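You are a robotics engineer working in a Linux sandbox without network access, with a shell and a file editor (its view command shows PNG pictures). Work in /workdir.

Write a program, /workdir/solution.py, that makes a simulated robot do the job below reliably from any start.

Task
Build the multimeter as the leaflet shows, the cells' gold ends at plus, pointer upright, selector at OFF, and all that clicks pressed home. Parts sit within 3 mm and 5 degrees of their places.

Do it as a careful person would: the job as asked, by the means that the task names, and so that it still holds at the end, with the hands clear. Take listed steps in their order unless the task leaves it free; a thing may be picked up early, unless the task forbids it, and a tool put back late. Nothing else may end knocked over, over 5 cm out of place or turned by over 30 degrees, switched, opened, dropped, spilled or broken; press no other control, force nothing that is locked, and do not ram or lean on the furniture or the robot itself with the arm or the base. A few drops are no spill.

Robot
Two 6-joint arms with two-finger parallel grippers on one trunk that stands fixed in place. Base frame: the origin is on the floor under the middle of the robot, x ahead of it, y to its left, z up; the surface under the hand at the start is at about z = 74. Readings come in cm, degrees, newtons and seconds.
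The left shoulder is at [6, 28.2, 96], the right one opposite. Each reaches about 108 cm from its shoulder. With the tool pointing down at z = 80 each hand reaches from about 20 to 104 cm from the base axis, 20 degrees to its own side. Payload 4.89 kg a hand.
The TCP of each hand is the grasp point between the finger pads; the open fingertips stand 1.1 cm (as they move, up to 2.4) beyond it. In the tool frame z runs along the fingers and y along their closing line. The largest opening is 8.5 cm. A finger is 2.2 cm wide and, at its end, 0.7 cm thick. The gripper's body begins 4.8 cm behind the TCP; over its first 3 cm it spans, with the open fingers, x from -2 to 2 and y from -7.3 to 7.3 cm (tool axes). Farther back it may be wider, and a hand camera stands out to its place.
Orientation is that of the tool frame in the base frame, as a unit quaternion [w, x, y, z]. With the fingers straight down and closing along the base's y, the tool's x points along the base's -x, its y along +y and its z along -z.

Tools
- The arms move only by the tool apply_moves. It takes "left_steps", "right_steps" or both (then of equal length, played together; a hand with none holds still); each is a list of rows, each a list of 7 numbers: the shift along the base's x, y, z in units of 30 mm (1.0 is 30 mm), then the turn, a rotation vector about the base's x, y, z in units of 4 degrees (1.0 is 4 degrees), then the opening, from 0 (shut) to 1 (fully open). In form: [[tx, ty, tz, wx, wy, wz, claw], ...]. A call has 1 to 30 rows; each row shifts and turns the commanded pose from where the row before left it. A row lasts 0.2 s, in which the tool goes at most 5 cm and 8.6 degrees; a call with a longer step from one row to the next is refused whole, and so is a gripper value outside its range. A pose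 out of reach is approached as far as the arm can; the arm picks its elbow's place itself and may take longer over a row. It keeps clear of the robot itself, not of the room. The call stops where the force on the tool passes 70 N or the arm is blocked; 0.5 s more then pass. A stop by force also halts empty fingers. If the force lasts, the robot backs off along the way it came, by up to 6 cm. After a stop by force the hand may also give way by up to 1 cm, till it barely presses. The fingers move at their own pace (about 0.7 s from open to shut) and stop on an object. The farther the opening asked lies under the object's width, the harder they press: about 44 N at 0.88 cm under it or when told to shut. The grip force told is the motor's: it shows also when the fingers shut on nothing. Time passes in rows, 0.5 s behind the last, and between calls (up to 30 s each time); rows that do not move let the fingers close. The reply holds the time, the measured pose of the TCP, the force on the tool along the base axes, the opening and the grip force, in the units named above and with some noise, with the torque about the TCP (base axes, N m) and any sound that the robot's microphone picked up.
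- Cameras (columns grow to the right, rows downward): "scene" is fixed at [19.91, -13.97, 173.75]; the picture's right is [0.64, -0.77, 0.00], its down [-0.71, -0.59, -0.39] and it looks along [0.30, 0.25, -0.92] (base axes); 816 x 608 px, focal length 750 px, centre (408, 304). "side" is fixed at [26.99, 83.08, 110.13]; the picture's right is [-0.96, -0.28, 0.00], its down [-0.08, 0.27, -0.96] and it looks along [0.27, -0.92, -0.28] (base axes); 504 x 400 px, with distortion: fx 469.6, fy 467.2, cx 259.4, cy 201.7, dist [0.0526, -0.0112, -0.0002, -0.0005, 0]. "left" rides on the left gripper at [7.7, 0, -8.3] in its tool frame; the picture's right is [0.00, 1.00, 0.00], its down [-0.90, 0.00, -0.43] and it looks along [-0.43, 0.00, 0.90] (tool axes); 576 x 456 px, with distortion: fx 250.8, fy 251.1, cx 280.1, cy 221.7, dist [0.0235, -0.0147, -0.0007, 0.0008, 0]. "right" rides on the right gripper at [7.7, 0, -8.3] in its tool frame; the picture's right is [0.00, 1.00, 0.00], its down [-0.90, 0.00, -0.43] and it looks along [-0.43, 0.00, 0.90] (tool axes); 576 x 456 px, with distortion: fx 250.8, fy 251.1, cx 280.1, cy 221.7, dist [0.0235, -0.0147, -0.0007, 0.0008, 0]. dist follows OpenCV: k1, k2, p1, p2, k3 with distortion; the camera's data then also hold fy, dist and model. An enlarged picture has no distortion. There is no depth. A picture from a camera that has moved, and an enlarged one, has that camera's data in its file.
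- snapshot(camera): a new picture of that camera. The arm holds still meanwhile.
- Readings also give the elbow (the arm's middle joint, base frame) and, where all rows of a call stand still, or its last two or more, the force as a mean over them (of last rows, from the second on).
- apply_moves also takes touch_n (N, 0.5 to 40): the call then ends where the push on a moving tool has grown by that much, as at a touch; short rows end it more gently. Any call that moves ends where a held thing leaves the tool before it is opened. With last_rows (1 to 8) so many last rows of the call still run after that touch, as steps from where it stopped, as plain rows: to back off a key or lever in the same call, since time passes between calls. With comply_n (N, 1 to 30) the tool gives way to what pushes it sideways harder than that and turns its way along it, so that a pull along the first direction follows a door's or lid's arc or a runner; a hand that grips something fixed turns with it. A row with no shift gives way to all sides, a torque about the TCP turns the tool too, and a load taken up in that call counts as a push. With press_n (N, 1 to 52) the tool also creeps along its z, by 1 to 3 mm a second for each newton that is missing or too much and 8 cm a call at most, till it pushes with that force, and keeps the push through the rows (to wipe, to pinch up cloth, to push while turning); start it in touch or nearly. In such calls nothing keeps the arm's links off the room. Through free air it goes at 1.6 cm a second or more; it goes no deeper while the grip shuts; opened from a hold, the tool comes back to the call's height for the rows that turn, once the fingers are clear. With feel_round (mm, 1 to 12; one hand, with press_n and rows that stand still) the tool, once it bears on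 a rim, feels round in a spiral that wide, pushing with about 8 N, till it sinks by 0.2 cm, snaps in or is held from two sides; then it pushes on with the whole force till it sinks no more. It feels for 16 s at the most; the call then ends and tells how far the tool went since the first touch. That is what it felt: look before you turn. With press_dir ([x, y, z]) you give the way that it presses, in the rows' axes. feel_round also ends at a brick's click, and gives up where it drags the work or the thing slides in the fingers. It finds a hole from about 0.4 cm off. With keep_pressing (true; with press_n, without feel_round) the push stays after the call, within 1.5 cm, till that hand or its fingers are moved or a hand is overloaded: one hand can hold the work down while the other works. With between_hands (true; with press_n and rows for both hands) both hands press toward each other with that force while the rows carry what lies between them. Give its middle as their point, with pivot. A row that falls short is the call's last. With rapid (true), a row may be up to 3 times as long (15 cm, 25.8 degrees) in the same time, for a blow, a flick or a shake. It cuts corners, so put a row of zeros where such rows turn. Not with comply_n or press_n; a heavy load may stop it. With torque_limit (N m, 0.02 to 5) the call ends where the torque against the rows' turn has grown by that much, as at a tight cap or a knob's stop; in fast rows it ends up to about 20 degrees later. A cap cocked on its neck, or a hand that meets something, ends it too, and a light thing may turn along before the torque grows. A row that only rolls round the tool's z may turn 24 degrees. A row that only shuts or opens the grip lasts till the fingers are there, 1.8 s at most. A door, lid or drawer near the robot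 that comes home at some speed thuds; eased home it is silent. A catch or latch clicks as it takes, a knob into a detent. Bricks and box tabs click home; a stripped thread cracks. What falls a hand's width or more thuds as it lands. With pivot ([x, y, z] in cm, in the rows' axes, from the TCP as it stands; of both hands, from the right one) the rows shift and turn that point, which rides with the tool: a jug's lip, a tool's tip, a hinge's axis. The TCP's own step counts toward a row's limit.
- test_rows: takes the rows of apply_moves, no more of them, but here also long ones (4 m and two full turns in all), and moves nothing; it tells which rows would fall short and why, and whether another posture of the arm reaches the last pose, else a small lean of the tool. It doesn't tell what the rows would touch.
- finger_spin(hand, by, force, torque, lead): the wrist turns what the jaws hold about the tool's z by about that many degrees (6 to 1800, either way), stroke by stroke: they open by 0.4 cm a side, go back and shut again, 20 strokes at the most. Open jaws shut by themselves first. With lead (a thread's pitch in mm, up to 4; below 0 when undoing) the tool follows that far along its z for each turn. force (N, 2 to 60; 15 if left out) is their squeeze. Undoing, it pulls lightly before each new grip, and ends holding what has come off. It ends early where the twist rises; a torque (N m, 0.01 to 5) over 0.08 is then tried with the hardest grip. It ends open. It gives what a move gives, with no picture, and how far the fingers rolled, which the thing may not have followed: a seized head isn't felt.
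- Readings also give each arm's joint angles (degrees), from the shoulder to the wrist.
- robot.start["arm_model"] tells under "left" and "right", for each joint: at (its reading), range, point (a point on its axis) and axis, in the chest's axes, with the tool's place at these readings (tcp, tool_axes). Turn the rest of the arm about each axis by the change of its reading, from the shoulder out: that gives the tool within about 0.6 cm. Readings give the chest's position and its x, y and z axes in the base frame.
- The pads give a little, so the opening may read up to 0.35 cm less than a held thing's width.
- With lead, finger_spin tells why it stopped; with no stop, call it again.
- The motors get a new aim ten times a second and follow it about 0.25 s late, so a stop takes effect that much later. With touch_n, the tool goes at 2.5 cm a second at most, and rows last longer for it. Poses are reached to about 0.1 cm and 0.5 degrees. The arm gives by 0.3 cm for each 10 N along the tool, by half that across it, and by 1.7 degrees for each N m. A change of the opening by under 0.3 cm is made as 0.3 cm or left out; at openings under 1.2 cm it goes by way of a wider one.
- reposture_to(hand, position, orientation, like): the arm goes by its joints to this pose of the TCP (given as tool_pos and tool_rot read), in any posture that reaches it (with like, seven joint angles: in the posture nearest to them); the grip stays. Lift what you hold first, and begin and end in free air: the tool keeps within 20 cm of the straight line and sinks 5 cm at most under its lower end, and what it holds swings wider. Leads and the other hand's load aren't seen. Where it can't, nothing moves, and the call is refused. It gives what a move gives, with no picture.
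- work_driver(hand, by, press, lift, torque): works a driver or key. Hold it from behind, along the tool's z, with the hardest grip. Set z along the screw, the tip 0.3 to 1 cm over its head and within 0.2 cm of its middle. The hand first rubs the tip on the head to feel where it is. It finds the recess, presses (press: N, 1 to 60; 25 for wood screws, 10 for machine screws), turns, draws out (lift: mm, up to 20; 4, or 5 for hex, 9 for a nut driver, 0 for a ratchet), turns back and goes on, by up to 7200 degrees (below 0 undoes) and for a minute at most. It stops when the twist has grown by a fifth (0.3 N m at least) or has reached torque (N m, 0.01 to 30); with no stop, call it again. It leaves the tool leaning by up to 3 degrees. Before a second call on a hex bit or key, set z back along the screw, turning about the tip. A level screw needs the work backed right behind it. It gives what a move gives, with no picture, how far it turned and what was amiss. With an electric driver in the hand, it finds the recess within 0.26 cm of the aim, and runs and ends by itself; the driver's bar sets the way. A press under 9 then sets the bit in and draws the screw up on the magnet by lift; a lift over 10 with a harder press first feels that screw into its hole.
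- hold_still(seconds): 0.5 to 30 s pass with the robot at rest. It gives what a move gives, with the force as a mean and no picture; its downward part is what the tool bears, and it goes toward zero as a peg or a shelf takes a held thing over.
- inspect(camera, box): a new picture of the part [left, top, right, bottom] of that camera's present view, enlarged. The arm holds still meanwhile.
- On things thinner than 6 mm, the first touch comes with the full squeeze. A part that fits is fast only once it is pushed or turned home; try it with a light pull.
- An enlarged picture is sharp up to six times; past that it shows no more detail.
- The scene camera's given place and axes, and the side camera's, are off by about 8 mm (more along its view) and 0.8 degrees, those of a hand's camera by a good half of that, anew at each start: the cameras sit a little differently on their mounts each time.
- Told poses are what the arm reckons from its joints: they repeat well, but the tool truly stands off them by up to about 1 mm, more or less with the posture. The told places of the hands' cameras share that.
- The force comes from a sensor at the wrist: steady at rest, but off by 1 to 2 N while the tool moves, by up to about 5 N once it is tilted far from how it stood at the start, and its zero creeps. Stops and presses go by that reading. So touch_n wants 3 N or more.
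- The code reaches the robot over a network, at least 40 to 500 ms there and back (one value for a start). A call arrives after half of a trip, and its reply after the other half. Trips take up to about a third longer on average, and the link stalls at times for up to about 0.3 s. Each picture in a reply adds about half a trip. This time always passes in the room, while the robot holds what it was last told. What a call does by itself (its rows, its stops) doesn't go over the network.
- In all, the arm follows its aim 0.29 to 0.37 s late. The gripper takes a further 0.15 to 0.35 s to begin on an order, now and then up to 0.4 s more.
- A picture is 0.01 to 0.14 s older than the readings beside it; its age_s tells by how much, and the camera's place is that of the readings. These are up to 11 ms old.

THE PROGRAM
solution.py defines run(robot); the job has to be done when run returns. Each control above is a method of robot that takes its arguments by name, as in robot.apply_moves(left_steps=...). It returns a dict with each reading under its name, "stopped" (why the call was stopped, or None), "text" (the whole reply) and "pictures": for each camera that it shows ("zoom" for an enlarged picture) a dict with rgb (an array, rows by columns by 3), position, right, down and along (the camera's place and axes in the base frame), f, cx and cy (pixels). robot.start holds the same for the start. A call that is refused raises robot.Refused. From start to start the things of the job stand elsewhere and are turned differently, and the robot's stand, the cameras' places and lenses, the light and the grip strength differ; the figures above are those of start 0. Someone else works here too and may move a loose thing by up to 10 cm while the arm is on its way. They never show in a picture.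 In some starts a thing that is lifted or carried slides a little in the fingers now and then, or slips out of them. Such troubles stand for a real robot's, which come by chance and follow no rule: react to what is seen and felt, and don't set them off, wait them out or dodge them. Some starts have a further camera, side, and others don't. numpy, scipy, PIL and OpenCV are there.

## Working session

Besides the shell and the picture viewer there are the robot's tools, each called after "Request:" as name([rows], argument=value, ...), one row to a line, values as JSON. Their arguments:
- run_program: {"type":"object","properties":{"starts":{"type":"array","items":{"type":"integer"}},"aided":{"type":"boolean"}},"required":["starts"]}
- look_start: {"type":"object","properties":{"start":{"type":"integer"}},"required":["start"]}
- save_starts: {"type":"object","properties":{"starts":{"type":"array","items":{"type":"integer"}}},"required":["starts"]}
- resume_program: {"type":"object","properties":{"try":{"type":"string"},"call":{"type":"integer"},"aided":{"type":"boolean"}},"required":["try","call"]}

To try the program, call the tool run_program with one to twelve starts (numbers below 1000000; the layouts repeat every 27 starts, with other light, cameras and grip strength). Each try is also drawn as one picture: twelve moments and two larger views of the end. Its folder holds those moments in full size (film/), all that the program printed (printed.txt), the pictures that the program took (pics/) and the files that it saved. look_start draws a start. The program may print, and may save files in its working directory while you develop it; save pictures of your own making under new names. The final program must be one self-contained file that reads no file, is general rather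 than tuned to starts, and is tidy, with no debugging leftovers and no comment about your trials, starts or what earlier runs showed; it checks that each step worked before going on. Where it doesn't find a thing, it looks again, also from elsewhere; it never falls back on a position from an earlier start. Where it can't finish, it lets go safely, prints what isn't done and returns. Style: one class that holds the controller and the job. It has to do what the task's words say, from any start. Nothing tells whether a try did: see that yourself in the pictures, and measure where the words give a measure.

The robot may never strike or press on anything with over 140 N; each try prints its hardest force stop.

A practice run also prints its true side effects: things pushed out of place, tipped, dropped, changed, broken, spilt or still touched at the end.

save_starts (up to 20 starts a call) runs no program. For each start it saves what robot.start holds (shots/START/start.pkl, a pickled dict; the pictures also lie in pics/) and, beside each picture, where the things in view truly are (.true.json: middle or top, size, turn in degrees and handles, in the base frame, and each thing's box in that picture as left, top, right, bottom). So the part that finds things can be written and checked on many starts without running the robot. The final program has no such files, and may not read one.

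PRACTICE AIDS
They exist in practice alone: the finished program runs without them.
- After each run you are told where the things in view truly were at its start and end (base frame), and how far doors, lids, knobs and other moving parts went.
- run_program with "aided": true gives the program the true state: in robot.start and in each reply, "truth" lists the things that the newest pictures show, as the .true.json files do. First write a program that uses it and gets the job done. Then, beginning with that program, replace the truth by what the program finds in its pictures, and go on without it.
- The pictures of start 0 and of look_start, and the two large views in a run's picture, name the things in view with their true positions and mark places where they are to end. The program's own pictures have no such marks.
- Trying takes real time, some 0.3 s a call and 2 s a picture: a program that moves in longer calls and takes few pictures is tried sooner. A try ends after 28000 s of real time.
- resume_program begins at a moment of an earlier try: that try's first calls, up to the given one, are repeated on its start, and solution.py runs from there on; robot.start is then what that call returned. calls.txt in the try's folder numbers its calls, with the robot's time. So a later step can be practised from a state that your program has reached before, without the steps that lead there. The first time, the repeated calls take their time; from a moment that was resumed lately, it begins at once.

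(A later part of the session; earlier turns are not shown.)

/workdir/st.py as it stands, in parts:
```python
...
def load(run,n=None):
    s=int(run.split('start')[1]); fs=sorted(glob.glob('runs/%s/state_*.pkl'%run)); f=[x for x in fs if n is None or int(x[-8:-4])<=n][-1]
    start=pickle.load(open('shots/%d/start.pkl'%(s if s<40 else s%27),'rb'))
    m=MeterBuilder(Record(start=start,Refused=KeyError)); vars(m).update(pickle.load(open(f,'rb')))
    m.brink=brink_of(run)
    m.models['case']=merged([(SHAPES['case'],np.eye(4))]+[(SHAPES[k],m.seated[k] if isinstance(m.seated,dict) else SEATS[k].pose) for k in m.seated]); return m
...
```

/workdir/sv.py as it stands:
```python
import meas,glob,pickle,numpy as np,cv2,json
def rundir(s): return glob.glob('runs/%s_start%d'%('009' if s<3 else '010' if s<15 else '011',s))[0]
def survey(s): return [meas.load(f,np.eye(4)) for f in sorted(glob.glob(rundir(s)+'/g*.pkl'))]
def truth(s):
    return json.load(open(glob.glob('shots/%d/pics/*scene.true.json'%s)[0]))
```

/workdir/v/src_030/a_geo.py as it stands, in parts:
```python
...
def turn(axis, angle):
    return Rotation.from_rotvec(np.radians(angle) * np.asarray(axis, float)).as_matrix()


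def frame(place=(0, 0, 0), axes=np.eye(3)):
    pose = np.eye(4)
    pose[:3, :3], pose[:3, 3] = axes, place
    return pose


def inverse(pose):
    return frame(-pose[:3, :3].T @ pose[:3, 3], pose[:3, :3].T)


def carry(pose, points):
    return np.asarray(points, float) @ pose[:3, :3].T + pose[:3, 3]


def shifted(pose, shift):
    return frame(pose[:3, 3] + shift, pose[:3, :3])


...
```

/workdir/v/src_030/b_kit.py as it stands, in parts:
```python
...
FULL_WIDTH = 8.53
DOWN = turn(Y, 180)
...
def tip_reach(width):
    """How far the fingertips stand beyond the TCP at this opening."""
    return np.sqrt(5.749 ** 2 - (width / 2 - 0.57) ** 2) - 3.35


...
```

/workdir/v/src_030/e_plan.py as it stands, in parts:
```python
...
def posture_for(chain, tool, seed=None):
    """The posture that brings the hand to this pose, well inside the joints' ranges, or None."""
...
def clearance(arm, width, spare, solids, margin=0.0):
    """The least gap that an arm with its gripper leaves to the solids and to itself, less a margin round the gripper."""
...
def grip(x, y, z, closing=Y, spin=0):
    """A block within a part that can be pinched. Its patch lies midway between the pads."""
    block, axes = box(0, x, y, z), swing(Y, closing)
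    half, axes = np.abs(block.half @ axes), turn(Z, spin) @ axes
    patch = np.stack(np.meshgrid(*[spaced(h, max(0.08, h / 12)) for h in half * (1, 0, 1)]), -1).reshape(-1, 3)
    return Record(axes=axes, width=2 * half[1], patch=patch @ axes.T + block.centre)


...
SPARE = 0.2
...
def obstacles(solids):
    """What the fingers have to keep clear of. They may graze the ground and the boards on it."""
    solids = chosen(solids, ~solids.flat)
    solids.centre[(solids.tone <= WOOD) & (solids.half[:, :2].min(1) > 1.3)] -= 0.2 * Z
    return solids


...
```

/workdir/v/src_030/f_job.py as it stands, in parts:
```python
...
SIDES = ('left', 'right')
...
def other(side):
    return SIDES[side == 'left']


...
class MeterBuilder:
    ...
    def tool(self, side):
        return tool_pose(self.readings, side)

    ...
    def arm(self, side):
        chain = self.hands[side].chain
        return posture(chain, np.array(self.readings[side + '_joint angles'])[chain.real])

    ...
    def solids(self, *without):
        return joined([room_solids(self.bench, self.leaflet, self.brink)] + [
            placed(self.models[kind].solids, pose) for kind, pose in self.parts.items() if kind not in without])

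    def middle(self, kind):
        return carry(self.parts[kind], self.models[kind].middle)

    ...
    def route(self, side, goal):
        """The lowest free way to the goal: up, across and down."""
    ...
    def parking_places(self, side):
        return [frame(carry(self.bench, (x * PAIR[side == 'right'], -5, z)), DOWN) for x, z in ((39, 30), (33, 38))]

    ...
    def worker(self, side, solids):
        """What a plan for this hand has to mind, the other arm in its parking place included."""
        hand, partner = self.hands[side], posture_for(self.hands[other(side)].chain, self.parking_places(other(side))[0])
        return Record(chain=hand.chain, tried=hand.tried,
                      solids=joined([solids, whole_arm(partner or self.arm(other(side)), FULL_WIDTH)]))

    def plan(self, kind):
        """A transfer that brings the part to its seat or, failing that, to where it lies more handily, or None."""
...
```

View /workdir/v/a.png

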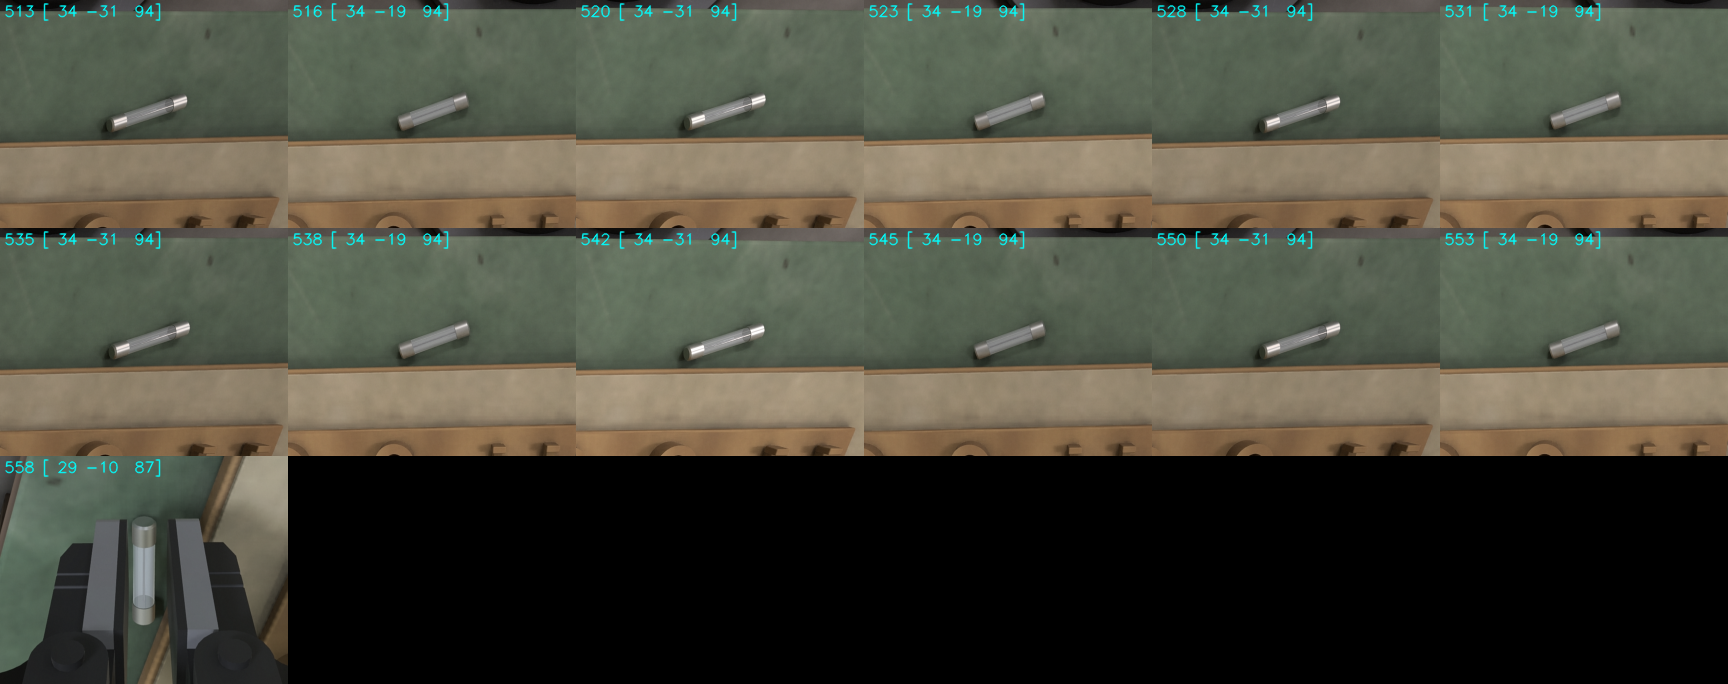

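```bash
cd /workdir; export OMP_NUM_THREADS=1; cat lib.py | head -20; cat > t35.py <<'E'
from st import *
m=load('024_start5',388); d=pickle.load(open(glob.glob('runs/024_start5/0396*close.pkl')[0],'rb')); m.parts=dict(d['parts']); kind='fuse'
print(carry(inverse(m.bench),m.middle(kind)), carry(inverse(m.brink),m.middle(kind)), (inverse(m.bench)@m.parts[kind])[:3,2])
base=m.parts[kind]
for dy in (0,-.05,-.1,-.15,-.25):
    m.parts[kind]=shifted(base,dy*m.bench[:3,1]); t0=time.time(); p=m.plan(kind)
    print(dy,p and (p.final,round(p.cost,2),p.side,round(p.take.cost,2),round(p.put.cost,2),round(p.take.gap,2),p.take.arm.angles.round(),p.put.part[:3,3].round(1),carry(p.hold,tip_reach(p.width)*Z).round(2)),'%.0fs'%(time.time()-t0))
    if p:
        a=posture_for(m.hands['right'].chain,p.take.arm.tool); b=posture_for(m.hands['right'].chain,p.take.arm.tool@frame(axes=turn(Z,180)))
        print('   right',[x and (x.angles.round(),round(clearance(x,p.width,SPARE,obstacles(m.solids(kind))),2)) for x in (a,b)])
print(m.hands['right'].chain.limits)
E
python3 t35.py
```

```text
import glob,pickle,json,time,sys
for f in sorted(glob.glob('/workdir/src/[a-f]_*.py')): exec(compile(open(f).read(),f,'exec'))
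np.set_printoptions(precision=3,suppress=True,linewidth=170)
from sv import rundir,truth
def mkview(f,mount=np.eye(4)):
    v=pickle.load(open(f,'rb')); told=frame(v['position'],Rotation.from_matrix(np.array([v['right'],v['down'],v['along']]).T).as_matrix())
    tool=frame(*v['tool']); w=v.get('width') or 8.53
    return Record(pose=told@mount,focal=v['f'],centre=np.array([v['cx'],v['cy']]),image=cv2.GaussianBlur(v['rgb'].astype('f4'),(0,0),.8),rgb=v['rgb'],hand=placed(stack(gripper_solids(w)),tool),tool=tool,width=w)
def draw(v,items,gain=1.,im=None,screens=None):
    if im is None: im=np.clip(v.image[...,::-1]*gain,0,255).astype('u1').copy()
    for m,T in items:
        s=outline(m,T,v,screens)
        if len(s.points)<3: continue
        o,d,px=edge_offsets(v,s,.04)
        for k,p in enumerate(pixels(v,s.points)): cv2.circle(im,(int(p[0]*8),int(p[1]*8)),6,(0,0,255) if abs(o[k])>.025+.6*px or d[k]<.1 else (0,255,0),-1,cv2.LINE_AA,3)
    return im
def grid(ims,cols,out='/workdir/v/a.png',size=(576,454)):
    ims=[cv2.resize(i,size,interpolation=cv2.INTER_AREA) for i in ims]; ims+=[ims[0]*0]*(-len(ims)%cols); cv2.imwrite(out,np.vstack([np.hstack(ims[i:i+cols]) for i in range(0,len(ims),cols)]))
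[ 18.933 -20.44   -0.615] [19.023  3.894  0.319] [-0.956 -0.292  0.   ]
0 None 4s
-0.05 None 6s
-0.1 (True, np.float64(2.53), 'right', np.float64(0.71), np.float64(0.68), np.float64(0.06), array([ 18.,  13., 147., 161.,  90.,  -0.]), array([55.3,  3.8, 77.2]), array([ 0.09, -0.89,  0.  ])) 2s
   right [(array([ 18.,  13., 147., 161.,  90.,  -0.]), np.float64(0.06)), None]
-0.15 (True, np.float64(2.07), 'right', np.float64(0.56), np.float64(0.68), np.float64(0.08), array([ 18.,  13., 148., 161.,  90.,  -0.]), array([55.3,  3.8, 77.2]), array([-0.4 , -0.78,  0.  ])) 2s
   right [(array([ 18.,  13., 148., 161.,  90.,  -0.]), np.float64(0.08)), None]
-0.25 (True, np.float64(1.78), 'right', np.float64(0.44), np.float64(0.68), np.float64(0.09), array([ 18.,  13., 147., 161.,  90.,  -0.]), array([55.3,  3.8, 77.2]), array([-0.42,  0.67, -0.  ])) 3s
   right [(array([ 18.,  13., 148., 161.,  90.,  -0.]), np.float64(0.1)), None]
[[-170.  170.]
 [ -95.  112.]
 [   2.  164.]
 [ -66.  273.]
 [-170.  170.]
 [-175.  175.]]
```

```bash
cd /workdir; python3 - <<'E'
import glob,re,numpy as np
tot={}
for f in sorted(glob.glob('runs/02[245]_start*/log.txt')):
    L=open(f).read().split('\n'); grip=''
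    for i,l in enumerate(L):
        if '=====' in l: kind=l.split()[2]
        if ' plan ' in l and 'FORCED' not in l and 'NONE' not in l: w=re.search(r'w(\d\.\d+)',l).group(1); tot.setdefault(kind.split('_')[-1]+w,[0,0])[0]+=1; grip=''
        if re.match(r'#\d+ +[lr] \[',l) and float(l.split('/')[1].split()[0])>6 and not grip: grip=l
        if 'TROUBLE' in l and 'left the fingers' in l:
            tot[kind.split('_')[-1]+w][1]+=1
            a=re.search(r'\[([-\d., ]+)\]',grip); b=re.search(r'[lr] \[([-\d., ]+)\]',L[i-1])
            d=np.array(eval(b.group(1)))-eval(a.group(1)) if a and b else None
            nxt=[np.round(np.array(re.search(r'moved \[(.*?)\]',x).group(1).split(),float)[:2],1).tolist() for x in L[i:i+14] if ' close ' in x][:2]
            print(f.split('/')[1][:3]+':'+f.split('/')[1][9:],kind,grip.split()[-1:],re.findall(r"'(\w+)'",l)[:2],None if d is None else d.round(1),nxt)
print(tot)
E
```

```text
022:13 buzzer ['w1.4/16.0'] ['put_down', 'travel'] [-1.   0.8  2. ] [[-1.0, 0.3], [-0.1, -0.0]]
022:13 panel ['w5.24/19.5'] ['let_go', 'put_down'] [-0.1 -0.   2.1] [[0.1, 0.2], [0.0, -0.0]]
022:3 fuse ['w3.13/17.0'] ['insert', 'travel'] [3.  1.2 5.4] [[-0.6, -0.9]]
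022:3 rotor ['w2.48/17.6'] ['insert', 'travel'] [13.5 21.   7.6] [[-1.0, -1.2], [-1.9, -2.6]]
022:8 panel ['w5.24/20.6'] ['insert', 'travel'] [0.2 1.8 6.8] [[-0.1, -1.7]]
022:8 window ['w5.2/20.6'] ['insert', 'travel'] [-1.6  9.8  5.9] [[0.4, -1.6], [0.4, -1.6]]
024:1 panel ["N']"] ['insert', 'travel'] [0.2 1.9 6.7] [[0.0, -1.8]]
024:14 movement ['w3.6/23.2'] ['insert', 'travel'] [ 4.7 -1.9  3.3] [[-2.6, 1.0], [-3.1, 1.4]]
024:6 movement ['w3.61/18.6'] ['insert', 'travel'] [ 1.5 -6.5  3.1] [[-0.3, 1.4]]
024:6 rotor ['w2.49/18.0'] ['insert', 'travel'] [9.4 7.4 7.2] [[-1.5, -1.6]]
024:7 cover ['w1.19/21.6'] ['pick', 'rise'] [-0.  0.  2.] [[-0.0, -0.0]]
025:0 board ['w4.2/17.0'] ['insert', 'travel'] [  1.9 -10.7   2.9] [[-0.7, 2.9], [-0.8, 4.2]]
025:0 buzzer ['w1.36/20.7'] ['put_down', 'travel'] [-0.4 -0.9  2.1] [[0.5, 0.6], [0.1, 0.1]]
025:0 panel ['w5.21/17.3'] ['pick', 'rise'] [ 0. -0.  2.] [[-0.4, 0.0]]
025:14 second_cell ['w1.45/21.1'] ['insert', 'travel'] [ 7.  -8.   4.1] [[1.8, 1.7], [-6.1, 6.2]]
025:14 black_jack ['w1.36/21.9'] ['insert', 'travel'] [0.3 0.1 6.1] [[-1.2, 1.5], [0.2, -0.1]]
025:24 trimmer ['w1.39/21.6'] ['put_down', 'travel'] [-2.5 -1.5  2.7] [[-3.4, 0.7], [-2.6, 1.6]]
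025:8 second_cell ['w1.4/18.4'] ['pick', 'rise'] [-0.  0.  2.] [[0.1, -0.0]]
{'cell1.45': [80, 2], 'movement3.60': [55, 2], 'battery4.80': [22, 0], 'board4.20': [35, 1], 'trimmer1.40': [52, 1], 'trimmer0.60': [32, 0], 'buzzer1.40': [56, 2], 'fuse3.16': [41, 1], 'rotor2.46': [35, 2], 'scale4.40': [31, 0], 'pointer1.30': [39, 0], 'movement1.98': [18, 0], 'panel5.20': [39, 4], 'window5.20': [29, 1], 'cover1.20': [29, 1], 'jack1.90': [2, 0], 'jack1.40': [71, 1], 'wheel1.70': [39, 0], 'selector0.90': [25, 0], 'battery1.70': [13, 0], 'trimmer2.98': [4, 0], 'fuse0.58': [5, 0], 'selector3.40': [1, 0]}
```

```bash
cd /workdir; export OMP_NUM_THREADS=1; grep -H "plan.* w1.90\|plan NONE" runs/02[245]_start*/log.txt | cut -c1-130; grep -h " plan [SR]" runs/02[45]_start*/log.txt | sed 's/.*plan \([SR]\)\([0-9.-]*\) .*/\1 \2/' | awk '{c[$1 int($2)]++} END{for(k in c) print k,c[k]}' | sort | tr '\n' ';'; echo; grep -H " plan [SR][4-9]" runs/02[45]_start*/log.txt | cut -c6-130
cat > t36.py <<'E'
from st import *
m=load('024_start5',388); rng=np.random.default_rng(0)
def setarm(side,tool,w):
    h=m.hands[side]; a=posture_for(h.chain,tool)
    if a is None: return None
    q=np.zeros(7); q[h.chain.real]=a.angles; m.readings=dict(m.readings)
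    m.readings.update({side+'_joint angles':q,side+'_tool_pos':tool[:3,3],side+'_tool_rot':np.roll(Rotation.from_matrix(tool[:3,:3]).as_quat(),1),side+'_width':w}); h.opening=w/FULL_WIDTH; return a
res={}
for n in range(int(sys.argv[1])):
    side=SIDES[n%2]; sg=-1 if side=='left' else 1
    setarm(other(side),m.parking_places(other(side))[0],8.5)
    p=carry(m.bench,(-sg*rng.uniform(12,30),rng.uniform(-20,8),3)); az=rng.uniform(0,360)
    tool=frame(p,turn(turn(Z,az)@X,rng.uniform(0,60))@turn(Z,rng.uniform(0,360))@DOWN)
    a=posture_for(m.hands[side].chain,tool)
    if not a or not posture_for(m.hands[side].chain,shifted(tool,6*Z),a.angles) or clearance(a,1.4,.2,m.worker(side,obstacles(m.solids())).solids)<.04: continue
    if not setarm(side,shifted(tool,rng.choice([3,7,10])*Z),1.8): continue
    direct=any(m.route(side,g) for g in m.parking_places(side))
    half=direct or any(m.route(side,frame(carry(m.bench,(10*sg,-8,z)),DOWN)) for z in (14,))
    key=int(abs(p[1])//4*4); res.setdefault(key,[]).append((direct,half))
print({k:(len(v),*np.sum(v,0).tolist()) for k,v in sorted(res.items())})
E
python3 t36.py 1500
```

```text
runs/022_start10/log.txt:#694   plan R3.5 right lean 1/1 gap 0.09/0.42 w1.90 tip [-0.29  0.    0.95]
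runs/024_start5/log.txt:#396   plan NONE -> drag
runs/025_start10/log.txt:#744   plan R3.6 right lean 5/10 gap 0.11/0.45 w1.90 tip [ 0.29 -0.05  0.95]
R0 55;R1 14;R2 11;R3 6;S0 307;S1 62;S2 38;S3 4;S4 2;
024_start20/log.txt:#414   plan S4.4 left lean 20/10 gap 0.11/0.08 w3.16 tip [-0.62  0.42 -0.  ]
024_start20/log.txt:#422   plan S4.5 left lean 19/10 gap 0.10/0.07 w3.16 tip [-0.62  0.42 -0.  ]
{8: (4, 4, 4), 12: (155, 144, 149), 16: (110, 90, 102), 20: (99, 69, 81), 24: (78, 31, 58), 28: (50, 18, 37)}
```

```bash
cd /workdir; ls; wc -l src/*.py; cat build.sh; cat src/e_plan.py
```

```text
__pycache__
ba.py
ba2.py
build.sh
camv.py
d1.py
d2.py
d3.py
d4.py
d5.py
d6.py
d7.py
d8.py
dev.py
dims.py
e1.py
e2.py
e3.py
e4.py
ed.py
ex.py
f.sh
lib.py
m1.py
m2.py
meas.py
mm.py
mont.py
ortho.py
pf.py
pics
pv.py
runs
shots
sm.sh
solution.py
src
st.py
start0
sv.py
t1.py
t10.py
t11.py
t12.py
t13.py
t14.py
t15.py
t16.py
t17.py
t18.py
t19.py
t2.py
t20.py
t21.py
t22.py
t23.py
t24.py
t25.py
t26.py
t27.py
t28.py
t29.py
t3.py
t30.py
t31.py
t32.py
t33.py
t34.py
t35.py
t36.py
t4.py
t5.py
t6.py
t7.py
t8.py
t9.py
tab.py
v
   211 src/a_geo.py
   135 src/b_kit.py
   217 src/c_fit.py
   394 src/d_find.py
   272 src/e_plan.py
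   771 src/f_job.py
  2000 total
#!/bin/bash
# build.sh final | build.sh dev [LAST kind] [state.pkl]
cd /workdir; cat src/[a-f]_*.py > solution.py
if [ "$1" != final ]; then cat dev.py >> solution.py; echo "LAST='$2'" >> solution.py
 if [ -n "$3" ]; then python3 -c "import sys;print('RESUME=%r'%open('$3','rb').read())" >> solution.py; else echo "RESUME=None" >> solution.py; fi
 [ -f extra.py ] && cat extra.py >> solution.py
fi
python3 -m py_compile solution.py


# ---------------------------------------------------------------- the arms

def arm_chain(start, side):
    model = start['arm_model'][side]
    chest = frame(start['chest position'], np.array(start['chest axes']).T)
    real = np.linalg.norm(model['axis'], axis=1) > 0.5
    return Record(real=real, at=np.array(model['at'])[real], limits=np.array(model['range'])[real],
                  points=carry(chest, model['point'])[real], axes=unit(np.array(model['axis'])[real] @ chest[:3, :3].T),
                  tool=tool_pose(start, side))


def tool_pose(readings, side):
    return frame(readings[side + '_tool_pos'], Rotation.from_quat(np.roll(readings[side + '_tool_rot'], -1)).as_matrix())


def posture(chain, angles):
    pose, points, axes = np.eye(4), [], []
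    spins = Rotation.from_rotvec(np.radians(angles - chain.at)[:, None] * chain.axes).as_matrix()
    for point, axis, spin in zip(chain.points, chain.axes, spins):
        points.append(carry(pose, point))
        axes.append(pose[:3, :3] @ axis)
        pose = pose @ frame(point - spin @ point, spin)
    return Record(angles=angles, points=np.array(points), axes=np.array(axes), tool=pose @ chain.tool)


def posture_for(chain, tool, seed=None):
    """The posture that brings the hand to this pose, well inside the joints' ranges, or None."""
    angles = np.array(chain.at if seed is None else seed)
    for _ in range(14):
        arm = posture(chain, angles)
        pointing = arm.tool[:3, 2]
        error = np.r_[tool[:3, 3] - arm.tool[:3, 3], 20 * np.cross(pointing, tool[:3, 2])]
        if np.linalg.norm(error) < 0.2:
            roll = rotation_vector(tool[:3, :3] @ arm.tool[:3, :3].T) @ arm.axes[5]
            angles[5] = (angles[5] + roll + 180) % 360 - 180
            inside = (angles > chain.limits[:, 0] + 8) & (angles < chain.limits[:, 1] - 8)
            return posture(chain, angles) if inside.all() and angles[2] > 20 and 12 < angles[4] < 168 else None
        tipping = arm.axes[:5] - np.outer(arm.axes[:5] @ pointing, pointing)
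        rates = np.hstack([np.cross(arm.axes[:5], arm.tool[:3, 3] - arm.points[:5]), 20 * tipping])
        step = np.degrees(np.linalg.solve(rates @ rates.T + np.eye(5), rates @ error))
        angles[:5] += step / max(1, np.abs(step).max() / 25)
    return None


def bones(arm):
    """The corners of an arm's middle line. The upper arm stands out sideways from the forearm."""
    base, shoulder, elbow = arm.points[:3]
    return np.array([base, shoulder, elbow + shoulder - base, *arm.points[2:5], carry(arm.tool, -24 * Z)])


def limbs(arm):
    """Rods that cover an arm from its shoulder to its wrist."""
    corners = bones(arm)
    return joined([placed(stack([rod(BLACK, thick, (-5, np.linalg.norm(b - a) + 5))]), frame(a, swing(Z, unit(b - a))))
                   for a, b, thick in zip(corners, corners[1:], (15, 14, 14, 11, 11, 11))])


def whole_arm(arm, width):
    return joined([placed(stack(gripper_solids(width) + [camera_solid()]), arm.tool), limbs(arm)])


@functools.lru_cache(None)
def probes(width, spare):
    """Points on the gripper as it closes by so much a side on this width, and the extra room each needs."""
    tip, outer = tip_reach(width), width / 2 + spare + 0.655
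    points = [skin_of(box(0, 2.2, (s * width / 2, s * outer), span), step)
              for s in PAIR for span, step in (((tip - 1.5, tip), 0.28), ((tip - 3.75, tip - 2), 0.6))]
    points += [skin_of(solid, max(0.6, 0.15 * (tip - solid.centre[2])))
               for solid in gripper_solids(width + 2 * spare)[4:] + [camera_solid()]]
    points = np.concatenate(points)
    return Record(points=points, room=np.clip(0.1 * (tip - 2 - points[:, 2]), 0, 1))


def clearance(arm, width, spare, solids, margin=0.0):
    """The least gap that an arm with its gripper leaves to the solids and to itself, less a margin round the gripper."""
    hand = probes(round(width, 2), spare)
    corners = np.vstack([bones(arm), carry(arm.tool, CAMERA)])
    spine = np.linspace(corners[:-1], corners[1:], 6, axis=1)
    itself = np.linalg.norm(spine[:2].reshape(-1, 1, 3) - spine[4:].reshape(-1, 3), axis=2).min() - 12
    close = nearby(solids, carry(arm.tool, -8 * Z), 19)
    free = gaps(close, carry(arm.tool, hand.points)).min(0, initial=9) - np.maximum(hand.room, margin)
    links = gaps(solids, spine[2:-1].reshape(-1, 3)).min(0).reshape(4, -1).min(1) - (9, 9, 9, 6.5)
    return min(free.min(), itself, links.min())


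# ---------------------------------------------------------------- choosing how to take a part

def grip(x, y, z, closing=Y, spin=0):
    """A block within a part that can be pinched. Its patch lies midway between the pads."""
    block, axes = box(0, x, y, z), swing(Y, closing)
    half, axes = np.abs(block.half @ axes), turn(Z, spin) @ axes
    patch = np.stack(np.meshgrid(*[spaced(h, max(0.08, h / 12)) for h in half * (1, 0, 1)]), -1).reshape(-1, 3)
    return Record(axes=axes, width=2 * half[1], patch=patch @ axes.T + block.centre)


def cylinder_grips(diameter, span):
    return [grip(0, diameter, span), grip(0.8 * diameter, 0.8 * diameter, span, Z)]


def block_grips(x, y, z, closings):
    return [grip(x, y, z, closing) for closing in closings]


GRIPS = dict(
    first_cell=[grip(0, 1.45, (-2.4, 2.3)), grip(0.35, 0.35, 5.0, Z)], movement=block_grips(3.6, 1.98, (0, 1.6), (X, Y)),
    battery=block_grips(4.8, 1.7, (0, 2.6), (X, Y)), board=[grip(10.4, 4.2, (0, 0.3))],
    trimmer=[grip(1.4, 1.4, (0, 1.3)), grip(0.25, 0.25, (0, 2.98), Z)] + [grip(0, 0.6, (1.3, 2.9), Y, spin) for spin in (0, 25, 65)],
    buzzer=cylinder_grips(1.4, (0, 1.4)),
    fuse=[grip(0, 0.58, 3.1), grip(0.25, 0.25, 3.16, Z)], rotor=cylinder_grips(2.46, (0, 1.2)),
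    scale=[grip(10.4, 4.4, (0, 0.25))], panel=[grip(11.7, 5.2, (0, 3.2))], window=[grip(11.7, 5.2, (0, 4.38))],
    pointer=[grip(0, 1.3, (0, 0.9), Y, spin) for spin in range(0, 180, 15)] + [grip(1, 1, (0, 0.9), Z)],
    cover=[grip(4.7, 1.2, (3.2, 4.3)), grip(11.7, 5.2, (0, 3.2))], wheel=cylinder_grips(1.7, (0, 1.4)),
    red_jack=[grip(0, 1.4, (0.7, 1.9)), grip(0.4, 0.4, (0, 1.9), Z)],
    selector=[grip(0.9, 3.15, (1.1, 2.12), X)] + [grip(0, 3.4, (0, 1.1), Y, spin) for spin in range(0, 180, 30)])
GRIPS.update(second_cell=GRIPS['first_cell'], black_jack=GRIPS['red_jack'])
# How many turns about its z leave a part as it was.
FOLDS = dict(first_cell=24, second_cell=24, fuse=24, buzzer=24, rotor=24, wheel=24, red_jack=24, black_jack=24,
             trimmer=4, battery=2, window=2, cover=2)
REVERSIBLE = ('battery', 'fuse', 'rotor')
SPARE = 0.2


def symmetries(kind):
    count = FOLDS.get(kind, 1)
    spins = [frame(axes=turn(Z, 360 / count * k)) for k in range(count)]
    upended = turned(np.eye(4), turn(X, 180), SHAPES[kind].middle[2] * Z)
    return np.array(spins + [spin @ upended for spin in spins if kind in REVERSIBLE])


def lean_cost(axes):
    """What it costs to lean the tool and to tip its closing line."""
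    lean = np.degrees(np.arccos(np.clip(-axes[..., 2, 2], -1, 1)))
    skew = np.degrees(np.arcsin(np.minimum(np.abs(axes[..., 2, 1]), 1)))
    return np.where((lean < 77) & (skew < 40), 0.4 * (lean / 70) ** 2 + 0.002 * lean + 0.5 * (skew / 30) ** 2, np.inf)


def room_cost(gap):
    return np.where(gap > 0.04, 1.2 * np.clip(1 - gap / 0.24, 0, 1) ** 2, np.inf)


def obstacles(solids):
    """What the fingers have to keep clear of. They may graze the ground and the boards on it."""
    solids = chosen(solids, ~solids.flat)
    solids.centre[(solids.tone <= WOOD) & (solids.half[:, :2].min(1) > 1.3)] -= 0.2 * Z
    return solids


def tip_gaps(solids, poses, width, spare):
    """The gap between the solids and the fingers' ends, for many poses of the tool."""
    tip, across = tip_reach(width), np.array([0, 0.5, 1]) * (spare + 0.655) + width / 2
    points = np.array([(1.1 * x, s * y, tip - z) for s in PAIR for y in across
                       for z, xs in ((0, np.linspace(-1, 1, 7)), (0.7, PAIR), (1.5, PAIR)) for x in xs])
    found = [np.zeros(0)]
    for first in range(0, len(poses), 128):
        some = poses[first:first + 128]
        spots = (points @ some[:, :3, :3].transpose(0, 2, 1) + some[:, None, :3, 3]).reshape(-1, 3)
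        middle = spots.mean(0)
        close = nearby(solids, middle, np.linalg.norm(spots - middle, axis=1).max() + 0.4)
        found.append(gaps(close, spots).min(0, initial=1).reshape(len(some), -1).min(1))
    return np.concatenate(found)


def pinches(model, grasp, axes):
    """Poses of the tool, in the part's frame and with these axes, that pinch the part firmly, with their costs.
    A part that the pads barely overlap would squirt out of them."""
    centre = grasp.patch.mean(0)
    local = (grasp.patch - centre) @ axes
    wide, deep = local[:, 0].max(), local[:, 2].max()
    depth = np.array([0.25, 0.32, 0.4, 0.48, 0.58, 0.7, 0.85, 1.0, 1.2, 1.5, 1.9])
    x, z = (v.reshape(-1, 1) for v in np.meshgrid(np.linspace(-1, 1, 15) * (wide + 0.7), depth[depth < 2 * deep + 0.75] - deep))
    inside = 0.5 - np.hypot(np.maximum(np.abs(local[:, 0] - x) - 0.6, 0), np.maximum(local[:, 2] - z + 0.5, 0))
    share, bite = np.clip(inside / 0.1, 1e-6, 1), inside.max(1)
    share /= share.sum(1, keepdims=True)
    touch = share @ local
    spread = np.sqrt(12 * np.maximum(share @ np.sum(local ** 2, 1) - np.sum(touch ** 2, 1), 0))
    cost = (1.6 * np.maximum(0.85 - spread, 0) ** 2 + 30 * (0.5 - bite) ** 2 + 0.12 * np.abs(x[:, 0] - touch[:, 0])
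            + 0.06 * np.linalg.norm(touch @ axes.T + centre - model.middle, axis=1))
    holds = np.array([frame(centre + axes @ (u, 0, v - tip_reach(grasp.width)), axes) for u, v in zip(x[:, 0], z[:, 0])])
    pads = stack(gripper_solids(grasp.width + 0.1)[:4])
    pads.half = pads.half + (0.06, 0, 0.06)
    keep = [k for k in np.flatnonzero((bite > 0.23) & (spread > 0.1)) if gaps(pads, carry(inverse(holds[k]), model.skin)).min() > 0]
    return holds[keep], cost[keep]


def plan_transfer(kind, pose, goals_for, solids, workers, limit):
    """The cheapest way for one hand to take the part from its pose to one of the goals, or None
    if all cost more than the limit. For each grip, goals_for gives the part's possible poses, their
    costs and a weight for leaning there."""
    model, starts, options = SHAPES[kind], pose @ symmetries(kind), []
    for grasp in GRIPS[kind]:
        goals, costs, weight = goals_for(grasp)
        for slant in range(0, 360, 10):
            axes = grasp.axes @ turn(Y, slant)
            leans = lean_cost(starts[:, :3, :3] @ axes), costs + weight * lean_cost(goals[:, :3, :3] @ axes)
            options.append((sum(lean.min() for lean in leans), grasp, axes, (starts, goals), leans))
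    best = Record(cost=limit)
    for bound, grasp, axes, ends, leans in sorted(options, key=lambda option: option[0]):
        if bound > best.cost - 0.15:
            break
        holds, own = pinches(model, grasp, axes)
        tables = []
        for poses, lean in zip(ends, leans):
            table = np.full((len(holds), len(poses)), np.inf)
            floor = own + sum(t.min(1) for t in tables) + (0 if tables else leans[1].min())
            rows, columns = np.nonzero(floor[:, None] + lean < best.cost)
            table[rows, columns] = lean[columns] + room_cost(tip_gaps(solids, poses[columns] @ holds[rows], grasp.width, SPARE))
            tables.append(table)
        totals = own + sum(table.min(1) for table in tables)
        for k, side, flip in itertools.product(np.argsort(totals)[:3], workers, (0, 180)):
            if totals[k] < best.cost - 0.05:
                hold = holds[k] @ frame(axes=turn(Z, flip))
                take, put = (best_stance(workers[side], poses, hold, lean, table[k], grasp.width)
                             for poses, lean, table in zip(ends, leans, tables))
                if own[k] + take.cost + put.cost < best.cost:
                    best = Record(cost=own[k] + take.cost + put.cost, side=side, hold=hold, width=grasp.width, take=take, put=put)
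    return best if best.cost < limit else None


def best_stance(worker, poses, hold, leans, bounds, width):
    """Of the part's equivalent poses, the one where the whole arm holds it most at ease.
    Stances like those already tried on this part cost extra."""
    best, chain = Record(cost=np.inf), worker.chain
    order = np.argsort(bounds + 0.02 * (poses @ hold)[:, 0, 0] + 0.02)
    for k in order[:12]:
        if bounds[k] >= best.cost - 0.03:
            continue
        arm = posture_for(chain, poses[k] @ hold)
        if arm and posture_for(chain, shifted(arm.tool, 6 * Z), arm.angles):
            gap = clearance(arm, width, SPARE, worker.solids)
            across = max(0, -arm.tool[1, 3] * np.sign(chain.points[0, 1]))
            repeats = sum(turn_between(tool, arm.tool) < 26 and np.linalg.norm((tool - arm.tool)[:3, 3]) < 9 for tool in worker.tried)
            strain = 0.15 * (arm.angles[5] / 170) ** 2 + 0.0008 * across ** 2 + (across / 26) ** 6
            cost = leans[k] + room_cost(gap) + strain + 0.2 * repeats
            if cost < best.cost:
                best = Record(cost=cost, part=poses[k], arm=arm, gap=gap)
    return best


def plan_drag(model, pose, worker, bench):
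    """Poses in which the shut fingertips, bearing on top of a part, draw it into the open on the mat, or None."""
    skin, bulk, solids = carry(pose, model.skin[::3]), carry(pose, skin_of(model.bulk, 0.15)), worker.solids
    top = bulk[bulk[:, 2] > bulk[:, 2].max() - 0.1].mean(0)
    crests = solids.centre[:, 2] + np.sum(np.abs(solids.axes[:, 2]) * solids.half, 1)
    fences = chosen(solids, crests > skin[:, 2].min() + 0.15)

    def room(way):
        found = np.array([gaps(fences, skin + step * way).min() for step in (0.5, 1.5, 3)])
        x, y, _ = carry(inverse(bench), top + 4 * way)
        return np.sum(np.minimum(found, 1.5) + 4 * np.minimum(found, 0)) - 3 * max(abs(x) - 31, abs(y + 3) - 14.5, 0)

    ways = sorted((turn(Z, heading) @ X for heading in range(0, 360, 20)), key=room, reverse=True)[:4]
    for way, ahead, yaw in itertools.product(ways, (0, 0.4, 0.8), range(-90, 90, 15)):
        path = [frame(top + (ahead + step) * way + tip_reach(0) * Z, turn(Z, yaw) @ DOWN) for step in (0, 1.5, 3)]
        if all(arm and clearance(arm, 0, 0, solids) > 0.1 for arm in (posture_for(worker.chain, tool) for tool in path)):
            return path
    return None


def free_spot(bench, solids, near):
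    """A roomy place on the mat, not far from the given point."""
    points = level_grid(bench, np.arange(-28, 29), np.arange(-15, 8), 0).reshape(-1, 3)
    standing = chosen(solids, ~solids.flat & (solids.tone > TABLE))
    room = np.min([gaps(standing, points + height * Z).min(0) for height in (0.2, 2.5)], 0)
    return points[np.argmax(np.minimum(room, 5.5) - 0.03 * np.linalg.norm(points - near, axis=1))]


def rests_at(model, spot, axes):
    """The poses, one for each heading, in which a part turned this way just clears the mat at the spot."""
    place = -axes @ model.middle * (1, 1, 0) + (0.04 - (model.skin @ axes.T)[:, 2].min()) * Z
    return [frame(spot, turn(Z, yaw)) @ frame(place, axes) for yaw in range(0, 360, 30)]
```

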